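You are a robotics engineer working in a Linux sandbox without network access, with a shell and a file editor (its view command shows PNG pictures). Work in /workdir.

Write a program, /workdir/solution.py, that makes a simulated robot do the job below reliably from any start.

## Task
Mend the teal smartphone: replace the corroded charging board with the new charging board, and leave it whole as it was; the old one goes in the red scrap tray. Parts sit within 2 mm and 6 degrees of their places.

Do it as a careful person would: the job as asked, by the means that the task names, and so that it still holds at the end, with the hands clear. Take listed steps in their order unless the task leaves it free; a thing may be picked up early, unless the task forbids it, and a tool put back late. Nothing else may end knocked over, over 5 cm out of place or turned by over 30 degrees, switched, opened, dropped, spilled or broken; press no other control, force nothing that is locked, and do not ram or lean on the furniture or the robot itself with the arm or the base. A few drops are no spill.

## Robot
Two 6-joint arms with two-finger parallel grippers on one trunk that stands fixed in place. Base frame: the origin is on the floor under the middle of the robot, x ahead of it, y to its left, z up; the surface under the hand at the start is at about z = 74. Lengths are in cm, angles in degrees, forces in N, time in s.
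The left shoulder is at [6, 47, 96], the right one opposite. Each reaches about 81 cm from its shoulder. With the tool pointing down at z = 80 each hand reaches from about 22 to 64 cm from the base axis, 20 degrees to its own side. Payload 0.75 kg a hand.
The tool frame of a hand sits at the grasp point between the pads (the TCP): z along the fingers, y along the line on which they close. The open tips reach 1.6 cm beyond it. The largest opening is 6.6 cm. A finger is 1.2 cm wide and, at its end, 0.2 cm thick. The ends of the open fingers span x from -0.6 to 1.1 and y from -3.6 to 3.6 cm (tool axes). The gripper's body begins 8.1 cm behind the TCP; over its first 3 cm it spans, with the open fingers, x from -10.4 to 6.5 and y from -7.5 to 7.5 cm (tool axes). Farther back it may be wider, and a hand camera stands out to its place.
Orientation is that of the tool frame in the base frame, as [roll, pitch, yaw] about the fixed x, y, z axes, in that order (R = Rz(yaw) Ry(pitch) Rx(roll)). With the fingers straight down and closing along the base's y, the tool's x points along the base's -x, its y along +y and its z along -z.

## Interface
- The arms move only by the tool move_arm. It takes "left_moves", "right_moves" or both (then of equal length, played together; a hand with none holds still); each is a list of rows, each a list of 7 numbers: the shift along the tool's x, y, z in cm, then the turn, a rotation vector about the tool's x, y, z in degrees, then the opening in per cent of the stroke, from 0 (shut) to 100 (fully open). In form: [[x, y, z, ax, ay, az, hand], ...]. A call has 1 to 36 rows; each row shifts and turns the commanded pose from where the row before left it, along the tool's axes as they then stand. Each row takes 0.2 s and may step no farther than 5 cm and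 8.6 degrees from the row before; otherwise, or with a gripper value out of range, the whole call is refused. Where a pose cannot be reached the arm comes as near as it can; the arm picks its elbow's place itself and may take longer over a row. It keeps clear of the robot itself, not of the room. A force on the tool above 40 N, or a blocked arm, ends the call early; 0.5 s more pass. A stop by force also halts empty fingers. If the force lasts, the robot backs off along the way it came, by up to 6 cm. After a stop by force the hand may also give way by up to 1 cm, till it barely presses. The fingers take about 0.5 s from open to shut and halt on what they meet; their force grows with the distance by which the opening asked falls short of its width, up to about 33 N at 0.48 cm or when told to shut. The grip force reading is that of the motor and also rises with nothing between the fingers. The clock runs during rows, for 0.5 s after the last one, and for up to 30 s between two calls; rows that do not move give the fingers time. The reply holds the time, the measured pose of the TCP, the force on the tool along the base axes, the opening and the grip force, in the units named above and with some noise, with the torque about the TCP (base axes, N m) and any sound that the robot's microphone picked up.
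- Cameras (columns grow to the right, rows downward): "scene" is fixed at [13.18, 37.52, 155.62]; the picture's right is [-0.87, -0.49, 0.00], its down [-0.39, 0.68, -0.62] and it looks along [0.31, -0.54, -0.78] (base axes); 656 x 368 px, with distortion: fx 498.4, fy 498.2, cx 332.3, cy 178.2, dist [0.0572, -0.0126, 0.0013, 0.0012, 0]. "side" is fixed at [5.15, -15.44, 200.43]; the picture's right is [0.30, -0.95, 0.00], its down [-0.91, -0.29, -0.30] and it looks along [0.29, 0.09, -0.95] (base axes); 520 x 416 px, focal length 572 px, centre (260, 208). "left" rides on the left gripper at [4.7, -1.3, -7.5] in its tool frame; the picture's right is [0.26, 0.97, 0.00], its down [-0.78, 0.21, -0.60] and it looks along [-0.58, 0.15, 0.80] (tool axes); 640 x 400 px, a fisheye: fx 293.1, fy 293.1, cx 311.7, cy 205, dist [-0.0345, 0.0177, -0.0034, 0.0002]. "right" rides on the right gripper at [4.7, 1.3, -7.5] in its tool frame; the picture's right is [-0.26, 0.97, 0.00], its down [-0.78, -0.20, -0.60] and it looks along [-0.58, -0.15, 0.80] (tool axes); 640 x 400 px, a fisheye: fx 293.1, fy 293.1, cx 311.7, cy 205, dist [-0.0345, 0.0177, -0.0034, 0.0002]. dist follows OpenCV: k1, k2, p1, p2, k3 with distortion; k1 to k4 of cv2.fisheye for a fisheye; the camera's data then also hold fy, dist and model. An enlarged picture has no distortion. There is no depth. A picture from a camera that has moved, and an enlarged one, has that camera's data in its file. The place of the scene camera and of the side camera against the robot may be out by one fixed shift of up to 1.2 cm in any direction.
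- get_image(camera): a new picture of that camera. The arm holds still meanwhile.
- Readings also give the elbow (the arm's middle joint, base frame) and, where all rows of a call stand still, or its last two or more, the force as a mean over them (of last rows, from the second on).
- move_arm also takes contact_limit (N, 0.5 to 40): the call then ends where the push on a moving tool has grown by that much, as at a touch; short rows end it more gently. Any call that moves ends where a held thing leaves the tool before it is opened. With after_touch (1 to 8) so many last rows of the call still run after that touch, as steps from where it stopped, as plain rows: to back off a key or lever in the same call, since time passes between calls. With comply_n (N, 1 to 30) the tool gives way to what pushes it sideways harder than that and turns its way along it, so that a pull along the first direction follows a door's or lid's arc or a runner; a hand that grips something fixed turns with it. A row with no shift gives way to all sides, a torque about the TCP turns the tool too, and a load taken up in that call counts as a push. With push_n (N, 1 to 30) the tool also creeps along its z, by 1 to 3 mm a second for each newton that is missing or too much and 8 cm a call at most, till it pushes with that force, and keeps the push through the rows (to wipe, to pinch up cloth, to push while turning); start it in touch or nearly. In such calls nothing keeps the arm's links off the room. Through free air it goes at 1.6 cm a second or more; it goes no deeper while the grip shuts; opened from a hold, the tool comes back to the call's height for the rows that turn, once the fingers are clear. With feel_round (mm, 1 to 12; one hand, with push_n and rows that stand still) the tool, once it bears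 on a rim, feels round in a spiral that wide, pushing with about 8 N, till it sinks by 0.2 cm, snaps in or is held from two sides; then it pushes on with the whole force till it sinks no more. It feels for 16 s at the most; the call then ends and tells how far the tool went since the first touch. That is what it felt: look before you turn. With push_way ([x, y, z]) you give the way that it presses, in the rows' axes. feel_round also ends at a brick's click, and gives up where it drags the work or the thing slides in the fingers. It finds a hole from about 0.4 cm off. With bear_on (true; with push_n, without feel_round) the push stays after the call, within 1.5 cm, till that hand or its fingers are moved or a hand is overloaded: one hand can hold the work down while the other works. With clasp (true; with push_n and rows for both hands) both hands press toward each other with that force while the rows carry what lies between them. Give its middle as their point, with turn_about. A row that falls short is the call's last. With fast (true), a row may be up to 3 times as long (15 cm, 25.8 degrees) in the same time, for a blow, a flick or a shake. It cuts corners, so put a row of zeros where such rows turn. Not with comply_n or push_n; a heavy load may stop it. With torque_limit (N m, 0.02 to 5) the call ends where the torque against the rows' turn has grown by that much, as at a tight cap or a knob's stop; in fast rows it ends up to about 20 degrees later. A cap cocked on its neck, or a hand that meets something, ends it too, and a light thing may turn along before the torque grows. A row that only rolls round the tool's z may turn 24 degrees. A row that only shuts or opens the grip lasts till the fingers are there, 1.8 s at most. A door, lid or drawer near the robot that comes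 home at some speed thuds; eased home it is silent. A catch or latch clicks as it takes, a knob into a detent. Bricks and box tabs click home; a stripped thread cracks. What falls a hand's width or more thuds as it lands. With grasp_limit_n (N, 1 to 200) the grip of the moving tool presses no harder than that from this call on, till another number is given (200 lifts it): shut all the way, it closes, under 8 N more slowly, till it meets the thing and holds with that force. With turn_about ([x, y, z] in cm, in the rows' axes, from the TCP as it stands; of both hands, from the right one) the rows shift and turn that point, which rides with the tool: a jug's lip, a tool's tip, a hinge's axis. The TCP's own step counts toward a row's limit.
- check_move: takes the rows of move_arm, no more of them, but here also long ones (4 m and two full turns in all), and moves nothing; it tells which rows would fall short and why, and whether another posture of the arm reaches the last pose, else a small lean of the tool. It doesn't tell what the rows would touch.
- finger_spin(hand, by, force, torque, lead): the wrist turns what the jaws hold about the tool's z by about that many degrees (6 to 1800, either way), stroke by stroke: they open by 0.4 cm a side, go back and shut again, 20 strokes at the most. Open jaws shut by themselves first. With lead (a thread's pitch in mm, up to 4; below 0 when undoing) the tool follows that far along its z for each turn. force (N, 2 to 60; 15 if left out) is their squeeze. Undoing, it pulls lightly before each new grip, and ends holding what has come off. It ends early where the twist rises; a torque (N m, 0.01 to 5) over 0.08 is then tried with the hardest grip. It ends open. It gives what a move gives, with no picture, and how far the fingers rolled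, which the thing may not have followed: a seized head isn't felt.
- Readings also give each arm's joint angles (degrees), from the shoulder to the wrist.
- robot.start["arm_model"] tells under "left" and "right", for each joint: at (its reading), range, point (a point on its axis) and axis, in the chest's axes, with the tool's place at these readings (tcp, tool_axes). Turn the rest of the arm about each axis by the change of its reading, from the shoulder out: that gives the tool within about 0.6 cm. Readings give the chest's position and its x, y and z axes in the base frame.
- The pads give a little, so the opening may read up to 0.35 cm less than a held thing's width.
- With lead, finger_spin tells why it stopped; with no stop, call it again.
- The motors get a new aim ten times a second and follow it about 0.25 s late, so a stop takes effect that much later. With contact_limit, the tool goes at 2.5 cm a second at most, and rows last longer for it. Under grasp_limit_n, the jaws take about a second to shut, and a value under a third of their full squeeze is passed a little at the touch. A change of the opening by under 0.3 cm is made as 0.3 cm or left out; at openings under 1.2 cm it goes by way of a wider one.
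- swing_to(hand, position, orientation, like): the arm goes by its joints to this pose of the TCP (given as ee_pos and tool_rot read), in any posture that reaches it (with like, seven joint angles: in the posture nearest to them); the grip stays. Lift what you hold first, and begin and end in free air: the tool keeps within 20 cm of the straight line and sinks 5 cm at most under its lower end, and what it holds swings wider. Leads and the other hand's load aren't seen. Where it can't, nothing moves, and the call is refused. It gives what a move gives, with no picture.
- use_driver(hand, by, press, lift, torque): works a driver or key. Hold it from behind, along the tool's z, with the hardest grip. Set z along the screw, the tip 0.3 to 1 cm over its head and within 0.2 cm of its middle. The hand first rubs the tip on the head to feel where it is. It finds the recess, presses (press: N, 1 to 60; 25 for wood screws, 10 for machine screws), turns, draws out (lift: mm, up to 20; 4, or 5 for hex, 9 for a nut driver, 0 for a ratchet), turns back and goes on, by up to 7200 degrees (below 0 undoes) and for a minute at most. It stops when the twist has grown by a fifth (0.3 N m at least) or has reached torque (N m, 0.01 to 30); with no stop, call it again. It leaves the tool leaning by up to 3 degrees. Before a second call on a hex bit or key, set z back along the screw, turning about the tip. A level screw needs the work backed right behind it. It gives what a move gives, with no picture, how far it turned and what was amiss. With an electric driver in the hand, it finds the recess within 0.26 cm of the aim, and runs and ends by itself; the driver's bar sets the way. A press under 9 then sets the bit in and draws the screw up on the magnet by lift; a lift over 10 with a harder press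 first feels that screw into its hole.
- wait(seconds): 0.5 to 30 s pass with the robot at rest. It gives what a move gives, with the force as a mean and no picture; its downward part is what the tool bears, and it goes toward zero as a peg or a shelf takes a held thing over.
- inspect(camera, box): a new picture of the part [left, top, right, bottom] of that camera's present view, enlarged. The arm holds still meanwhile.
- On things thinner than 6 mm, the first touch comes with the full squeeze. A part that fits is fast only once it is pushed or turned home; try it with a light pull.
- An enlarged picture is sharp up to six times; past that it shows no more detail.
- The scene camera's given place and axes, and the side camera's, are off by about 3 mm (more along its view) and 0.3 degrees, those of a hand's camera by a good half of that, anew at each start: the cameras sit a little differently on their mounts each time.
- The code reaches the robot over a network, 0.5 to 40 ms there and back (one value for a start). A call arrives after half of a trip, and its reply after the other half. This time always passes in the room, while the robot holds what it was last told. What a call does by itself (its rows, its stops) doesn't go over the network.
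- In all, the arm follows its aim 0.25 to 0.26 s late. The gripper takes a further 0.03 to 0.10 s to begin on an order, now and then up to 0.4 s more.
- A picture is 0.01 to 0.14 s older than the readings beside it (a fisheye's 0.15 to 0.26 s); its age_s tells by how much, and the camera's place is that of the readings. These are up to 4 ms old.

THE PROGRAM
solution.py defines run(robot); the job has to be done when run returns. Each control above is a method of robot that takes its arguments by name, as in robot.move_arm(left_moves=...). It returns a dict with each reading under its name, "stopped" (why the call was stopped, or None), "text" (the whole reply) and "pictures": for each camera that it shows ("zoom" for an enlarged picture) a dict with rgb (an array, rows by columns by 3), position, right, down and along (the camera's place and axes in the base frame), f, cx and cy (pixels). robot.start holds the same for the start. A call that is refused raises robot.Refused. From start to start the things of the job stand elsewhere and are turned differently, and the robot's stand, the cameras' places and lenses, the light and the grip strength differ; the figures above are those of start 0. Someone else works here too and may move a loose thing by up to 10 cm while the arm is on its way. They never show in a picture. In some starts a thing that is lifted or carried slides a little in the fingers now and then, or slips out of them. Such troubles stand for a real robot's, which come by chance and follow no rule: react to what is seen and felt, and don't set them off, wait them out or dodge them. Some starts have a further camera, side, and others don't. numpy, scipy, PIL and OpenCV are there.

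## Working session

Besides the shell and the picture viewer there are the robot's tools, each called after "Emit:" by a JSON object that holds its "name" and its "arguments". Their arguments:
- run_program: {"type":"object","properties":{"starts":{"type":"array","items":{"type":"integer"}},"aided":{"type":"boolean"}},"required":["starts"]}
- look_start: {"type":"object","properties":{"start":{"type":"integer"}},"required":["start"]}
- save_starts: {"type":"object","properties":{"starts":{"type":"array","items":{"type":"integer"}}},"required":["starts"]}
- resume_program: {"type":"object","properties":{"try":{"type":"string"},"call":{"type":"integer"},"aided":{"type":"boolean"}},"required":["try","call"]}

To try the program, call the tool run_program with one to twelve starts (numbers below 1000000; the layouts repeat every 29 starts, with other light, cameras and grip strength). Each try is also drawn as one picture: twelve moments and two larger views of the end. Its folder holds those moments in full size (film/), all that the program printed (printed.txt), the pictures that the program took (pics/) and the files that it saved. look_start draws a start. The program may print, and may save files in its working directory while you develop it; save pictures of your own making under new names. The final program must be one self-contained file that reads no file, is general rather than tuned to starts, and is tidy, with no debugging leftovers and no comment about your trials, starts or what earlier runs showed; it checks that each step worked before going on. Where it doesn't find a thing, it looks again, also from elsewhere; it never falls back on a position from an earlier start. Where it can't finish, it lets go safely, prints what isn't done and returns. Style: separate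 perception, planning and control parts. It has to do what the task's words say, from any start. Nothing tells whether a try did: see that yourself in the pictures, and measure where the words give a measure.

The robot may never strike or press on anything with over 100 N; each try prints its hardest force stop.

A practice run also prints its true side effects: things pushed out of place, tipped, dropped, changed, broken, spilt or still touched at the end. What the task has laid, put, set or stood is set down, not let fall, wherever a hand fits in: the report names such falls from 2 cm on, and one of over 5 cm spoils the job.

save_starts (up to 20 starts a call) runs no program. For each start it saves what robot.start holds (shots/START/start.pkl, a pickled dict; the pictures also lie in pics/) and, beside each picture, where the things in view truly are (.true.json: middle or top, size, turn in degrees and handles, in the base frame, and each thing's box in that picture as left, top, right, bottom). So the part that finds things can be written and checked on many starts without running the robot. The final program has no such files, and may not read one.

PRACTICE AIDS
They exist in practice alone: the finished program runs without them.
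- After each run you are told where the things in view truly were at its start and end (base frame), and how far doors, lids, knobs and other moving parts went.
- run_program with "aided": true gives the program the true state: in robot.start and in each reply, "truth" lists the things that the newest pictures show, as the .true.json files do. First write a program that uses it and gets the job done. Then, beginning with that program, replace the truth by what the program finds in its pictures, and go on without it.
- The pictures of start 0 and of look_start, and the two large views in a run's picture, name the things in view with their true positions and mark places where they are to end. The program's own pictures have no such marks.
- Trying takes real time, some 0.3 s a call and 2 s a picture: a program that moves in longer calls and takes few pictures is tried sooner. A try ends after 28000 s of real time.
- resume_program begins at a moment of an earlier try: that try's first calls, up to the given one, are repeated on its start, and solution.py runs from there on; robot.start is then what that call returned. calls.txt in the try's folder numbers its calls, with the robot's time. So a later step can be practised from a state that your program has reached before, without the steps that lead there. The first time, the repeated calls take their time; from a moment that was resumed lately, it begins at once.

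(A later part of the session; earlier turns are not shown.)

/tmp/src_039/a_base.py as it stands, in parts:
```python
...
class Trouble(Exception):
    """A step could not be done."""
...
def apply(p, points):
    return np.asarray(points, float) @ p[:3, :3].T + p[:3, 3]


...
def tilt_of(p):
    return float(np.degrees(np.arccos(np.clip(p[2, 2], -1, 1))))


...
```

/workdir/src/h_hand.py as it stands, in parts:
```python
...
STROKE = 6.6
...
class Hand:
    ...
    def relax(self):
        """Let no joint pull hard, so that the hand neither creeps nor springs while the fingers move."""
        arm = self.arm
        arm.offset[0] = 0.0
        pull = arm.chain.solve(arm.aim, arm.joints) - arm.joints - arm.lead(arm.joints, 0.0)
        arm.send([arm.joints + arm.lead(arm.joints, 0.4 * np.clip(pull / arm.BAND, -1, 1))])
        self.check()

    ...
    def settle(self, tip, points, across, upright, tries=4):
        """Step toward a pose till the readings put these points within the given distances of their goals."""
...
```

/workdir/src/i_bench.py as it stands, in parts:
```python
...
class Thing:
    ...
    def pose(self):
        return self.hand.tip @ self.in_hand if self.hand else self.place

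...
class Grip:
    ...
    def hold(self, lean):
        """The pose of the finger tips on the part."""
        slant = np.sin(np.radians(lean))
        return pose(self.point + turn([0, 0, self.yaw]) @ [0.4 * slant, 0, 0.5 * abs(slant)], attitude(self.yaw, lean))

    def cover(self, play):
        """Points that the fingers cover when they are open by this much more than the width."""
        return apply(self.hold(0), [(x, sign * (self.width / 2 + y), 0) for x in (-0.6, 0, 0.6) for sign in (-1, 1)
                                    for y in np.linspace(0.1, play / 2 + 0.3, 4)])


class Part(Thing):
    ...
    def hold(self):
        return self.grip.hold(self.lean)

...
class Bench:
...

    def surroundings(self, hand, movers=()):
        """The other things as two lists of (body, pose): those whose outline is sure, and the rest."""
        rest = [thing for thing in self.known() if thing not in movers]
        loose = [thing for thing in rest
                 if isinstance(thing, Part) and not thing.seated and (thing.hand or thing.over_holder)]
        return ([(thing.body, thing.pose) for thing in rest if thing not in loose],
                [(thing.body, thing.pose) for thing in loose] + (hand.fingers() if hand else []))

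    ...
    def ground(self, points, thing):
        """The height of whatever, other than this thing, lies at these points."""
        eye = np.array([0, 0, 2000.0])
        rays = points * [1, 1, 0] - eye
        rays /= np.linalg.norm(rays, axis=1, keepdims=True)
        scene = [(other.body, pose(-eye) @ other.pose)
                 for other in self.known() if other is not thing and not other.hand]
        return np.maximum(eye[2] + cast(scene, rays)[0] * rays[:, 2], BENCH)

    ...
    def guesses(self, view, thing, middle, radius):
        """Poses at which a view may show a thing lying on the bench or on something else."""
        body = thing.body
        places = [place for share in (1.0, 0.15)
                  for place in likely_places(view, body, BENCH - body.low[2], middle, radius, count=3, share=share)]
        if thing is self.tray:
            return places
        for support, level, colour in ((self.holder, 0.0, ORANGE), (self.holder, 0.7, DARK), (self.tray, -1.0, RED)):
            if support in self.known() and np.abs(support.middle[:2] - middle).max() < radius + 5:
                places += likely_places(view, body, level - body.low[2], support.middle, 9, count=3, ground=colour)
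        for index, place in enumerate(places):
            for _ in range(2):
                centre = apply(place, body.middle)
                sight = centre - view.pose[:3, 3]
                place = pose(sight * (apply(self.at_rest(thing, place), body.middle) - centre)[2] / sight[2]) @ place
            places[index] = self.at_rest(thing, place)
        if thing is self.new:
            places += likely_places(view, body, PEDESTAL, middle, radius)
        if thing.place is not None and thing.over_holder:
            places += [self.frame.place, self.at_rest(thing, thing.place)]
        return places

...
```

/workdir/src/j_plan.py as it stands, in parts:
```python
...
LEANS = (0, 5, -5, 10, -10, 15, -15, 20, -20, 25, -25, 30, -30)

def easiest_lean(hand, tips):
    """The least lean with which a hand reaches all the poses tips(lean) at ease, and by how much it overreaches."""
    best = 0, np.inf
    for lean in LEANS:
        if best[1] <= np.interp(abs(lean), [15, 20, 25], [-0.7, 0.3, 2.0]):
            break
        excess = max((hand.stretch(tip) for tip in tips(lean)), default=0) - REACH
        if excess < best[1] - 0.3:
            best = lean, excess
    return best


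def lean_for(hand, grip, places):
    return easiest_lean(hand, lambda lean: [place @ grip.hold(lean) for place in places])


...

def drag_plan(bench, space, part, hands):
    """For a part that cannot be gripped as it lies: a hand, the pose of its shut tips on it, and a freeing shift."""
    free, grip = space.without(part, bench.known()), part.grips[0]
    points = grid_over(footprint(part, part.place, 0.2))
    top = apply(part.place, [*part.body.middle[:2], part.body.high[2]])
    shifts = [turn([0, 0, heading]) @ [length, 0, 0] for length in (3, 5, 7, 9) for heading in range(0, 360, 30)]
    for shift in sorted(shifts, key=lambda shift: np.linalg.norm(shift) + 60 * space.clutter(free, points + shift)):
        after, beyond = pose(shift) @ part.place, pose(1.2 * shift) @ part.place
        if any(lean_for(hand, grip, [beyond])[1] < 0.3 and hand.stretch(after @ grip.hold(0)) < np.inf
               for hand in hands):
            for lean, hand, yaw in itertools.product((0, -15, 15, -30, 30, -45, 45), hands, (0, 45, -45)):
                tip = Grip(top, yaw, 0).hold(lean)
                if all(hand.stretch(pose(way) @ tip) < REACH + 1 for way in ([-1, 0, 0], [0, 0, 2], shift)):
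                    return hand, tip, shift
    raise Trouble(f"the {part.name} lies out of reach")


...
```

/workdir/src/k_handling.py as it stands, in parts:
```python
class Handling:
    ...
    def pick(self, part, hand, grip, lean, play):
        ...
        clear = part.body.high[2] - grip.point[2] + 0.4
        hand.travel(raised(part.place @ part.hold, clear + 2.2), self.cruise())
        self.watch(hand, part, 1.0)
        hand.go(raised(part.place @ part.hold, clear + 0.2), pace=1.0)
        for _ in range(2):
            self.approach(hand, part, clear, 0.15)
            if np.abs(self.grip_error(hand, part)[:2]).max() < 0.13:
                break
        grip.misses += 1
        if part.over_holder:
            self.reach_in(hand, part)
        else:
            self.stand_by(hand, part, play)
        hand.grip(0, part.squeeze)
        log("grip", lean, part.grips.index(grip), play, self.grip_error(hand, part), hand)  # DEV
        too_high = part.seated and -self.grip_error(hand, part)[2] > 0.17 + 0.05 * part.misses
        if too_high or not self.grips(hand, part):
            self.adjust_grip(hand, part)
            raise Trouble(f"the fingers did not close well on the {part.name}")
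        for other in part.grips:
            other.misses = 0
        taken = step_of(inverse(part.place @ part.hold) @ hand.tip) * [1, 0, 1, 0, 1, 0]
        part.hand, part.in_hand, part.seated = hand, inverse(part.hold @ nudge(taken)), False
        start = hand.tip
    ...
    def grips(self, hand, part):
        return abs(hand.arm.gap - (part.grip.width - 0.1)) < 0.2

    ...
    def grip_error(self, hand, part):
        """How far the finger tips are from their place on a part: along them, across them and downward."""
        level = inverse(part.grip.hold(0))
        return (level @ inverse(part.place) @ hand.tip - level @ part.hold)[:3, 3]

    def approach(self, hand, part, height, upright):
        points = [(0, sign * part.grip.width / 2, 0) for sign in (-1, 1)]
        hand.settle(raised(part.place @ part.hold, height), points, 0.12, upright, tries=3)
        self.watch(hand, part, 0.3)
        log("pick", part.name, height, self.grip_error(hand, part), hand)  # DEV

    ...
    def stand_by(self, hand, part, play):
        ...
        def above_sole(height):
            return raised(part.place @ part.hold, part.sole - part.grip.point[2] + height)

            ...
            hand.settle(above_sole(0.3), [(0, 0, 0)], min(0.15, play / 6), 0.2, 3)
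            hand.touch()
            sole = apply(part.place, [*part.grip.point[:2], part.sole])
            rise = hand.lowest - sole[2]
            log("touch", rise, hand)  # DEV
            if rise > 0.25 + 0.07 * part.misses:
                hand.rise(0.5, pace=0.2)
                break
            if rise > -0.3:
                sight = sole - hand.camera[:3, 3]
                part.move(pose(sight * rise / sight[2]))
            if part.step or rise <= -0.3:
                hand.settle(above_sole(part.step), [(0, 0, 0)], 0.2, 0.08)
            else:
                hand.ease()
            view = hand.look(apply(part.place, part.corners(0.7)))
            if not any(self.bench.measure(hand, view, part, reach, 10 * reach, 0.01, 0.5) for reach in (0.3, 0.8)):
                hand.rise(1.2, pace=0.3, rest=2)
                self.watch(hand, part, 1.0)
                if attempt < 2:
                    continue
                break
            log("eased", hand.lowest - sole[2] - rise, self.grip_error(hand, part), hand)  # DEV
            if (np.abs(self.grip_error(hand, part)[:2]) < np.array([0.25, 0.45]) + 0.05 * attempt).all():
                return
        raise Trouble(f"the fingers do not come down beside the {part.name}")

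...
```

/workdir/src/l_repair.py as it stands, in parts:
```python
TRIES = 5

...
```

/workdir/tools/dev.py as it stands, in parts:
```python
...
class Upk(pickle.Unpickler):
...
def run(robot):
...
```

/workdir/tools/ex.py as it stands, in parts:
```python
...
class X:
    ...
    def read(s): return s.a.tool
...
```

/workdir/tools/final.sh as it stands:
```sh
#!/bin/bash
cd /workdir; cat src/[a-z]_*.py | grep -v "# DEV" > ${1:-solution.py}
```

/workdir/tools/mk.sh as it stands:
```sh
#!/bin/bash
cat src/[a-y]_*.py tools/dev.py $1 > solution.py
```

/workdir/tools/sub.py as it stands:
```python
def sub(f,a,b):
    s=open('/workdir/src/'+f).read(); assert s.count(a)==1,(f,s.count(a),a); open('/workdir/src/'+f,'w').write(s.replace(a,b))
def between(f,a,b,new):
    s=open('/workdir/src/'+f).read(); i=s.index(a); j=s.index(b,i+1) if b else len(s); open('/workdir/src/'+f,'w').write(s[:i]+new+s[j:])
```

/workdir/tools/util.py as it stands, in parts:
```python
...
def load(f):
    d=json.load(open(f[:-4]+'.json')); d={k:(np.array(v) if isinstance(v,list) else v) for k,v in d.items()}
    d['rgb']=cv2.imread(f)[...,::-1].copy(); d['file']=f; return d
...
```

```bash
cd /workdir; cp -r src /tmp/src_041; cat tools/sub.py; cat > /tmp/e1.py <<'E'
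exec(open('/workdir/tools/sub.py').read())
sub('src/i_bench.py','''    def cover(self, play):
        """Points that the fingers cover when they are open by this much more than the width."""
        return apply(self.hold(0), [(x, sign * (self.width / 2 + y), 0) for x in (-0.6, 0, 0.6) for sign in (-1, 1)
                                    for y in np.linspace(0.1, play / 2 + 0.3, 4)])
''','''    def cover(self, play, lean=0, heights=(0.0,)):
        """Points that the fingers cover, at heights above their tips, when open by this much more than the width."""
        return apply(self.hold(lean), [(x, sign * (self.width / 2 + y), -height) for height in heights
                                       for x in np.linspace(-0.6 - 0.36 * height, 0.6 + 0.2 * height, 9)
                                       for y in np.linspace(0.1, play / 2 + 0.3 + 0.45 * height, 7) for sign in (-1, 1)])
''')
sub('src/i_bench.py','''    def surroundings(self, hand, movers=()):
        """The other things as two lists of (body, pose): those whose outline is sure, and the rest."""
        rest = [thing for thing in self.known() if thing not in movers]
''','''    def besides(self, things):
        """The known things other than these.  While the new board stands on its pad, the pad goes with it."""
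        known = self.known()
        mounted = self.new in things and self.new in known and self.pad in known
        mounted = mounted and np.linalg.norm((self.new.middle - self.pad.middle)[:2]) < 1.5
        return [thing for thing in known if thing not in things and not (mounted and thing is self.pad)]

    def surroundings(self, hand, movers=()):
        """The other things as two lists of (body, pose): those whose outline is sure, and the rest."""
        rest = self.besides(movers)
''')
sub('src/i_bench.py','''        scene = [(other.body, pose(-eye) @ other.pose)
                 for other in self.known() if other is not thing and not other.hand]
''','''        scene = [(other.body, pose(-eye) @ other.pose) for other in self.besides([thing]) if not other.hand]
''')
sub('src/j_plan.py','''def easiest_lean(hand, tips):''','''def easiest_lean(hand, tips, leans=LEANS):''')
sub('src/j_plan.py','''    for lean in LEANS:
        if best[1]''','''    for lean in leans:
        if best[1]''')
between('src/j_plan.py','def lean_for(','def drag_plan(','''def lean_for(hand, grip, places, leans=LEANS):
    return easiest_lean(hand, lambda lean: [place @ grip.hold(lean) for place in places], leans)


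def openings(bench, part, grip):
    """By how much more than its width the fingers may open round a part, at what cost, and with which leans."""
    if part.seated:
        return [(part.play, 0.0, LEANS)]
    floor = bench.ground(apply(part.place, grip.cover(1.4)), None).max()
    ways, unfooted = [], floor < apply(part.place, grip.point)[2] - 0.8 and not part.over_holder
    for play, cost in ((part.play if part.over_holder else 1.4, 0.0), (0.8, 1.0), (0.5, 4.0)):
        points = np.concatenate([apply(part.place, grip.cover(min(play, STROKE - grip.width), lean, (0, 0.7, 1.4, 2.1)))
                                 for lean in LEANS])
        overlaps = (bench.ground(points, part) - points[:, 2]).reshape(len(LEANS), -1).max(1)
        ways.append((play, cost + 5 * unfooted, np.compress(overlaps < 0.05, LEANS)))
        if (overlaps < 0.05).all():
            return ways
    return ways + [(0.5, 12 + 10 * max(overlaps.min(), 0), np.compress(overlaps < overlaps.min() + 0.1, LEANS))]


def grip_plan(bench, part, hands, takers, goals):
    """The cost of taking a part so that one of the takers brings it to the goals, and (hand, grip, lean, play)."""
    best = np.inf, None
    for grip in part.grips[:1] if part.seated else part.grips:
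        for (play, cost, leans), hand, direct in itertools.product(openings(bench, part, grip), hands, (True, False)):
            cost += 5 * grip.misses * (not part.seated) + 3 * (hand is not hands[0]) + 6 * (not direct)
            if cost < best[0] and (not direct or grip is part.grips[0] and hand in takers):
                lean, excess = lean_for(hand, grip, [part.place, *goals] if direct else [part.place], leans)
                cost += abs(lean) / 20 + 2 * max(excess, 0) + 6 * max(excess - 1.5, 0)
                if cost < best[0] and excess < 3:
                    best = cost, (hand, grip, lean, play)
    return best


''')
sub('src/k_handling.py','''        for _ in range(2):
            self.approach(hand, part, clear, 0.15)
            if np.abs(self.grip_error(hand, part)[:2]).max() < 0.13:
                break
        grip.misses += 1
''','''        grip.misses += 1
        for _ in range(2):
            self.approach(hand, part, clear, 0.15)
            if -self.grip_error(hand, part)[2] > clear + 0.8:
                raise Trouble(f"something stops the fingers above the {part.name}")
            if np.abs(self.grip_error(hand, part)[:2]).max() < 0.13:
                break
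''')
sub('src/k_handling.py','''            if rise > -0.3:
                sight''','''            if rise > -0.6:
                sight''')
sub('src/k_handling.py','''            if part.step or rise <= -0.3:
                hand.settle(above_sole(part.step), [(0, 0, 0)], 0.2, 0.08)
''','''            if part.step or rise <= -0.6:
                hand.settle(above_sole(part.step), [(0, 0, 0)], 0.2, 0.08)
                hand.relax()
''')
sub('src/k_handling.py','''            if (np.abs(self.grip_error(hand, part)[:2]) < np.array([0.25, 0.45]) + 0.05 * attempt).all():
''','''            along, across, down = self.grip_error(hand, part)
            if (np.array([abs(along), abs(across), -down]) < np.array([0.25, 0.45, 0.15]) + 0.05 * attempt).all():
''')
sub('src/l_repair.py','TRIES = 5','TRIES = 7')
E
python3 /tmp/e1.py; grep -h "eased" runs/039*/out.txt runs/041*/out.txt | sed 's/[][]/ /g' | awk '{print $6}' | sort -n | awk '{a[NR]=$1} END{print NR, a[1],a[2],a[3],a[5],a[10],a[int(NR/2)],a[NR]}'; cat src/g_arm.py | sed -n 1,89p
```

```text
def sub(f,a,b):
    s=open('/workdir/src/'+f).read(); assert s.count(a)==1,(f,s.count(a),a); open('/workdir/src/'+f,'w').write(s.replace(a,b))
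def between(f,a,b,new):
    s=open('/workdir/src/'+f).read(); i=s.index(a); j=s.index(b,i+1) if b else len(s); open('/workdir/src/'+f,'w').write(s[:i]+new+s[j:])
184 -0.14 -0.12 -0.08 -0.06 -0.04 0.1 0.31
class Arm:
    """One soft arm.  Its joints stick within a band about their aim, so each aim is led by that band."""

    BAND, WIDENING = np.array([0.17, 1.19, 0.3, 0.08, 0.24, 0.12]), np.array([0, 0.012, -0.011, 0, 0, 0])
    SAG, SAGGING = np.array([0, -0.6, 0, 0, 0, 0]), np.array([0, -0.025, 0, 0, 0, 0])
    TOLERANCE = np.array([0.03, 0.03, 0.08, 0.8, 0.8, 0.5])
    RELUCTANCE = np.array([3.0, 2.0, 1.5, 0.4, 0.5, 0.3])

    def __init__(self, robot, side):
        self.robot, self.side, self.chain = robot, side, Chain(robot.start, side)
        self.opening, self.offset, self.snaps = 100.0, np.zeros(6), 0
        self.note(robot.start)
        self.aim = self.tool.copy()

    def note(self, reply):
        """Take over the readings of a reply."""
        side = self.side
        rotation = Rotation.from_euler("xyz", reply[side + "_tool_rot"], degrees=True).as_matrix()
        self.tool = pose(reply[side + "_ee_pos"], rotation)
        self.joints = self.chain.solve(self.tool, np.array(reply[side + "_joint angles"])[Chain.LIVE])
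        self.gap, self.force = reply[side + "_finger_gap"], np.array(reply[side + "_force"])
        self.stopped = reply.get("stopped")
        heard = " ".join(line for line in reply.get("text", "").split("\n") if line.startswith("heard"))
        self.snaps += heard.count("snap") + heard.count("click") - heard.count("pop")

    def send(self, aims, rest=0, **options):
        """Run through these joint aims, one row for each."""
        rows = []
        for joints in aims:
            target = self.chain.forward(joints)[0]
            step = step_of(inverse(self.aim) @ target)
            for left in range(int(max(np.linalg.norm(step[:3]) / 4.5, np.linalg.norm(step[3:]) / 8) + 1), 0, -1):
                step = (step_of(inverse(self.aim) @ target) / left).round(2)
                self.aim = self.aim @ nudge(step)
                rows.append([*map(float, step), self.opening])
        rows += [[0.0] * 6 + [self.opening]] * rest
        for first in range(0, len(rows), 36):
            reply = self.robot.move_arm(**{self.side + "_moves": rows[first:first + 36]}, **options)
            self.note(reply)
            if self.stopped:
                self.aim = self.tool.copy()
                return
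            if "out of reach" in reply["text"]:
                self.stopped = "stopped short of a pose out of its reach"
                self.aim = self.chain.forward(self.joints + self.lead(self.joints, np.sign(aims[-1] - self.joints)))[0]
                return

    def lead(self, joints, way):
        """How far the aims must lie beyond the joints to move them a given way; that grows with the arm's reach."""
        reach = np.linalg.norm((apply(self.chain.forward(joints)[0], self.chain.wrist) - self.chain.shoulder)[:2])
        return self.offset + self.SAG + self.SAGGING * (reach - 44) + (self.BAND + self.WIDENING * (reach - 44)) * way

    def follow(self, path, rest=0, learn=0.5, **options):
        """Move through a list of joint positions."""
        ways = np.tanh(np.diff([self.joints, *path], axis=0) / 0.06)
        self.send([joints + self.lead(joints, way) for joints, way in zip(path, ways)], rest, **options)
        if not self.stopped:
            self.offset = np.clip(self.offset + learn * np.clip(path[-1] - self.joints, -0.8, 0.8), -1.5, 1.5)

    def line(self, goal, pace):
        """Joint positions along the straight way to a tool pose."""
        joints, end = self.joints, self.chain.posture(goal)
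        count = int(max(np.linalg.norm(miss(goal, self.tool)[:3]) / pace, np.abs(end - joints)[3:].max() / 7.5) + 1)
        path = []
        for share in np.arange(1, count + 1) / count:
            between = self.chain.forward(self.joints + share * (end - self.joints))[0]
            between[:3, 3] = self.tool[:3, 3] + share * (goal[:3, 3] - self.tool[:3, 3])
            joints = self.chain.solve(between, joints)
            path.append(joints)
        return path

    def stand_aside(self):
        """Go to a pose high on the arm's own side, out of the way of the other arm and of the cameras."""
        self.opening = 100.0
        self.follow(self.line(pose(self.chain.shoulder * [1, 0.8, 1] + [30, 0, 0], attitude()), 4.0), rest=2)

    def near(self, goal, point):
        """Joints close to the present ones that put a point of the tool where it is at the goal pose."""
        joints = self.joints.copy()
        for _ in range(3):
            tool, jacobian = self.chain.forward(joints)
            jacobian[:3] += np.radians(np.cross(jacobian[3:].T, tool[:3, :3] @ point)).T
            error = miss(goal @ pose(point), tool @ pose(point))
            joints += np.linalg.lstsq(np.r_[jacobian / self.TOLERANCE[:, None], np.diag(self.RELUCTANCE)],
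                                      np.r_[error / self.TOLERANCE, self.RELUCTANCE * (self.joints - joints)],
                                      rcond=None)[0]
        return joints

Traceback (most recent call last):
  File "/tmp/e1.py", line 2, in <module>
    sub('src/i_bench.py','''    def cover(self, play):
    ~~~^^^^^^^^^^^^^^^^^^^^^^^^^^^^^^^^^^^^^^^^^^^^^^^
  File "<string>", line 2, in sub
FileNotFoundError: [Errno 2] No such file or directory: '/workdir/src/src/i_bench.py'
```

```bash
cd /workdir; sed -i "s#'src/#'#g" /tmp/e1.py; python3 /tmp/e1.py; sed -n '/^def run/,$p' tools/dev.py; grep -n "class _P\|class _U\|pickle" tools/dev.py | head
```

```text
def run(robot):
    cfg=json.load(open('/workdir/dev.json'));robot=Spy(robot);first=0
    if cfg.get('resume') and robot.start['time_s']>1:
        u=Upk(open('/workdir/runs/'+cfg['resume'],'rb'));u.robot=robot;job,first,DEV['n'],DEV['origin']=u.load()
        fresh=Bench()
        for a,b in zip(job.bench.things,fresh.things):
            for k,v in b.__dict__.items():
                if k not in('place','hand','in_hand','seated','lost','lean') or k not in a.__dict__: a.__dict__[k]=v
        for k,v in Repair(robot).__dict__.items(): job.__dict__.setdefault(k,v)
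        for h in job.hands:
            if not hasattr(h.arm,"snaps"): h.arm.snaps=0;h.arm.offset=h.arm.offset+[0,0.6,0,0,0,0]
    else: job=Repair(robot)
    t0=time.time()
    try:
        for i,(name,step,args) in enumerate(job.steps()):
            if i<first: continue
            if i>=cfg.get('stop',99): break
            Pk(open(f's{i}.pkl','wb')).dump((job,i,DEV['n'],DEV['origin']))
            P('=====',i,name,'call',DEV['n'],f'real {time.time()-t0:.0f} cpu {time.process_time():.0f}')
            job.attempt(step,*args) if hasattr(job,'attempt') else step(*args)
            truth()
        Pk(open(f's{i}.pkl' if i>=cfg.get('stop',99) else 'end.pkl','wb')).dump((job,i,DEV['n'],DEV['origin']))
        P('END call',DEV['n'],f'real {time.time()-t0:.0f}')
        if hasattr(job,'finish') and 'stop' not in cfg: job.finish()
    except Exception as e:
        P('FAILED',traceback.format_exc()[-900:]);print('FAILED',repr(e));truth()
        if hasattr(job,'finish') and 'stop' not in cfg: job.finish()
    finally:
        pickle.dump(DEV,open('dev.pkl','wb'))
1:import pickle,json,os,time,traceback
43:class Pk(pickle.Pickler):
48:class Upk(pickle.Unpickler):
90:        pickle.dump(DEV,open('dev.pkl','wb'))
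```

```bash
cd /workdir; sed -n 43,56p tools/dev.py; cat > tools/plans.py <<'E'
"""plans.py SRC RUNGLOB : grip plans for the parts outside the phone, from the checkpoints"""
import sys,glob,pickle,time,os
for f in sorted(glob.glob(sys.argv[1]+'/[a-y]_*.py')): exec(compile(open(f).read(),f,'exec'))
def log(*a): pass
def truth(*a): pass
src=open('/workdir/tools/dev.py').read();exec(src[src.index('class Pk'):src.index('def run(')])
for d in sorted(glob.glob('/workdir/runs/'+sys.argv[2])):
    for i in range(8,15):
        if not os.path.exists(f'{d}/s{i}.pkl'): continue
        u=Upk(open(f'{d}/s{i}.pkl','rb'));u.robot=None;job=u.load()[0];b=job.bench;part=[b.new,*b.stack][i-8]
        t=time.time();c,p=grip_plan(b,part,job.hands,job.hands,[b.frame.place])
        print(os.path.basename(d),i,round(c,1),p and (p[0].side,part.grips.index(p[1]),int(p[2]),p[3]),file=sys.stdout)
        if time.time()-t>2: print('slow',time.time()-t,file=sys.stderr)
E
(python3 tools/plans.py /tmp/src_041 '0[34][19]_start[12]??*' > /tmp/p0.txt &  python3 tools/plans.py src '0[34][19]_start[12]??*' > /tmp/p1.txt; wait); wc -l /tmp/p0.txt; diff /tmp/p0.txt /tmp/p1.txt
```

```text
class Pk(pickle.Pickler):
    def persistent_id(s,o):
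        if isinstance(o,Spy): return 'ROBOT'
        if isinstance(o,Body): return _names([(o,np.eye(4))])[0][0]
        if isinstance(o,type) and o.__name__ in('Repair','Bench','Hand','Arm','Chain','View','Thing','Part','Grip','FreeSpace'): return o.__name__
class Upk(pickle.Unpickler):
    def persistent_load(s,k): return s.robot if k=='ROBOT' else globals()[k]
SHORT={'white battery':'battery','square loudspeaker':'spk','charging coil':'coil','amber link cable':'cable','connector guard':'guard','corroded charging board':'old','teal back cover':'cover','new charging board':'new','smartphone frame':'frame','red scrap tray':'tray'}
SEEN={}
def truth():
    o=[]
    for n,(c,t) in DEV['truth'].items():
        if n in SHORT and c>=DEV['n']-1:
            if DEV['origin'] is None and n=='smartphone frame': DEV['origin']=np.array([*t['centre'][:2],75.4])
155 /tmp/p0.txt
143c143
< 041_start2011 9 1.1 ('right', 0, 20, 1.4)
---
> 041_start2011 9 1.5 ('right', 0, 30, 1.4)
```

```bash
cd /workdir; cat > /tmp/e2.py <<'E'
exec(open('/workdir/tools/sub.py').read())
sub('j_plan.py','''    floor = bench.ground(apply(part.place, grip.cover(1.4)), None).max()
    ways, unfooted = [], floor < apply(part.place, grip.point)[2] - 0.8 and not part.over_holder
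''','''    tips = apply(part.place @ grip.hold(0), [(0, sign * (grip.width / 2 + 0.8), 0) for sign in (-1, 1)])
    ways, unfooted = [], (bench.ground(tips, None) < tips[:, 2] - 0.8).all() and not part.over_holder
''')
E
python3 /tmp/e2.py; python3 tools/plans.py src '0[34][19]_start[12]??*' > /tmp/p1.txt; diff /tmp/p0.txt /tmp/p1.txt; grep " 8 " /tmp/p1.txt; grep "lies\|spot " runs/041_start2011/out.txt | grep -v check | cut -c1-120
```

```text
85c85
< 041_start2001 8 8.7 ('right', 3, -20, 1.4)
---
> 041_start2001 8 9.0 ('left', 0, 0, 1.4)
143c143
< 041_start2011 9 1.1 ('right', 0, 20, 1.4)
---
> 041_start2011 9 1.5 ('right', 0, 30, 1.4)
039_start154 8 9.0 ('left', 0, 0, 1.4)
039_start155 8 9.0 ('left', 0, 0, 1.4)
039_start156 8 4.5 ('right', 0, 30, 1.4)
039_start163 8 0.8 ('left', 0, 15, 1.4)
039_start164 8 1.3 ('right', 0, 15, 1.4)
039_start165 8 0.8 ('right', 0, 15, 1.4)
039_start166 8 9.0 ('left', 0, 0, 1.4)
039_start167 8 1.1 ('right', 0, 15, 1.4)
039_start168 8 3.9 ('right', 0, 25, 1.4)
039_start169 8 0.8 ('left', 0, 15, 1.4)
039_start170 8 4.9 ('right', 0, 30, 1.4)
039_start171 8 3.8 ('right', 0, 20, 1.4)
041_start2001 8 9.0 ('left', 0, 0, 1.4)
041_start2002 8 0.0 ('left', 0, 0, 1.4)
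041_start2003 8 0.8 ('left', 0, 15, 1.4)
041_start2004 8 1.0 ('right', 0, 20, 1.4)
041_start2005 8 5.5 ('right', 0, 20, 1.4)
041_start2006 8 7.2 ('right', 0, 30, 1.4)
041_start2008 8 3.6 ('right', 0, 20, 1.4)
041_start2009 8 0.2 ('right', 0, 5, 1.4)
041_start2010 8 9.0 ('left', 0, 0, 1.4)
041_start2011 8 9.0 ('left', 0, 0, 1.4)
041_start2012 8 4.4 ('right', 0, 30, 1.4)
11 spot new board [-11.75   5.25  -1.16] 0.0 2
11 spot back cover [-17.    -2.75  -0.92] 0.0 1
11 spot battery [-18.     5.    -1.14] 0.0 1
11 spot charging coil [-17.   -10.75  -1.12] 0.0 1
11 spot link cable [-19.25 -16.5   -1.15] 0.0 1
11 spot connector guard [-10.75  -9.25  -1.2 ] 90.0 1
11 spot loudspeaker [-10.75 -13.5   -1.05] 0.0 1
44 lies back cover [-17.09  -2.71  -1.02] -0.15 1.15
84 lies charging coil [-16.78 -10.75  -1.02] -0.53 1.45
113 lies connector guard [-10.94  -9.51  -1.21] 89.93 0.0
143 lies loudspeaker [-10.78 -13.86  -1.3 ] -0.21 0.02
178 lies battery [-17.74   5.21  -1.18] -1.05 0.33
258 lies corroded board [-11.62   5.31  -1.13] -0.5 0.32
302 lies corroded board [ 5.83 16.03 -0.74] -29.48 0.39
330 lies new board [-11.82   5.36  -1.07] 0.27 0.58
429 lies link cable [-19.26 -16.62  -1.23] -0.01 0.02
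```

```bash
cd /workdir; cat > /tmp/t2.py <<'E'
import sys,glob,pickle,time,os
for f in sorted(glob.glob('src/[a-y]_*.py')): exec(compile(open(f).read(),f,'exec'))
np.set_printoptions(precision=2,suppress=True,linewidth=200)
src=open('/workdir/tools/dev.py').read();exec(src[src.index('class Pk'):src.index('def run(')])
u=Upk(open('runs/041_start2011/s9.pkl','rb'));u.robot=None;job=u.load()[0];b=job.bench;part=b.stack[0]
print(part.middle,tilt_of(part.place),openings(b,part,part.grips[0]))
for lean in(0,10,20,30):
    p=apply(part.place,part.grips[0].cover(1.4,lean,(0,.7,1.4,2.1)));o=b.ground(p,part)-p[:,2];print(lean,o.max(),p[o.argmax()])
for t in b.known(): print(t.name,t.middle)
E
python3 /tmp/t2.py
```

```text
[-19.69 -10.18  -1.17] 0.5939554496838741 [(1.4, np.float64(0.0), array([  0,   5,  -5, -10, -15, -20,  30])), (0.8, np.float64(1.0), array([  0,   5,  -5,  10, -10,  15, -15,  20, -20,  25,  30])), (0.5, np.float64(4.0), array([  0,   5,  -5,  10, -10,  15, -15,  20, -20,  25,  30])), (0.5, 12, array([ 0,  5, 10, 15, 20, 25, 30]))]
0 -0.12256351717202962 [-19.99  -5.3   -0.48]
10 0.3804002518729501 [-19.76  -5.59  -0.99]
20 0.19531067587321593 [-19.75  -5.55  -0.8 ]
30 0.021584953024603726 [-19.74  -5.54  -0.63]
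holder [ 0.    0.   -0.48]
frame [0.04 0.   0.57]
corroded board [ 5.83 16.03 -0.74]
new board [-4.96 -0.    0.54]
link cable [-19.69 -10.18  -1.17]
battery [-17.74   5.21  -1.18]
loudspeaker [-10.78 -13.86  -1.3 ]
connector guard [-10.94  -9.51  -1.21]
charging coil [-16.78 -10.75  -1.02]
back cover [-17.09  -2.71  -1.02]
scrap tray [ 4.84 14.08 -0.3 ]
pad [-5.81 12.51 -0.83]
```

```bash
cd /workdir; awk 'length>120 && !/# DEV/{print FILENAME": "FNR}' src/*.py; tools/final.sh /tmp/f.py; python3 tools/names.py /tmp/f.py | grep -v "unused local"; tools/mk.sh; echo '{}' > dev.json
```

```text
src/i_bench.py: 52
unused globals ['STOP_GREY', 'run', 'finger']
attrs never read set()
long lines 0 max 121
```

```bash
cd /workdir; cat > /tmp/e3.py <<'E'
exec(open('/workdir/tools/sub.py').read())
sub('i_bench.py','''        return apply(self.hold(lean), [(x, sign * (self.width / 2 + y), -height) for height in heights
                                       for x in np.linspace(-0.6 - 0.36 * height, 0.6 + 0.2 * height, 9)
                                       for y in np.linspace(0.1, play / 2 + 0.3 + 0.45 * height, 7) for sign in (-1, 1)])
''','''        points = [(x, sign * (self.width / 2 + y), -height) for height in heights for sign in (-1, 1)
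                  for x in np.linspace(-0.6 - 0.36 * height, 0.6 + 0.2 * height, 9)
                  for y in np.linspace(0.1, play / 2 + 0.3 + 0.45 * height, 7)]
        return apply(self.hold(lean), points)
''')
E
python3 /tmp/e3.py; tools/mk.sh; python3 -c "import ast;ast.parse(open('solution.py').read())"
```

```text
(no output)
```

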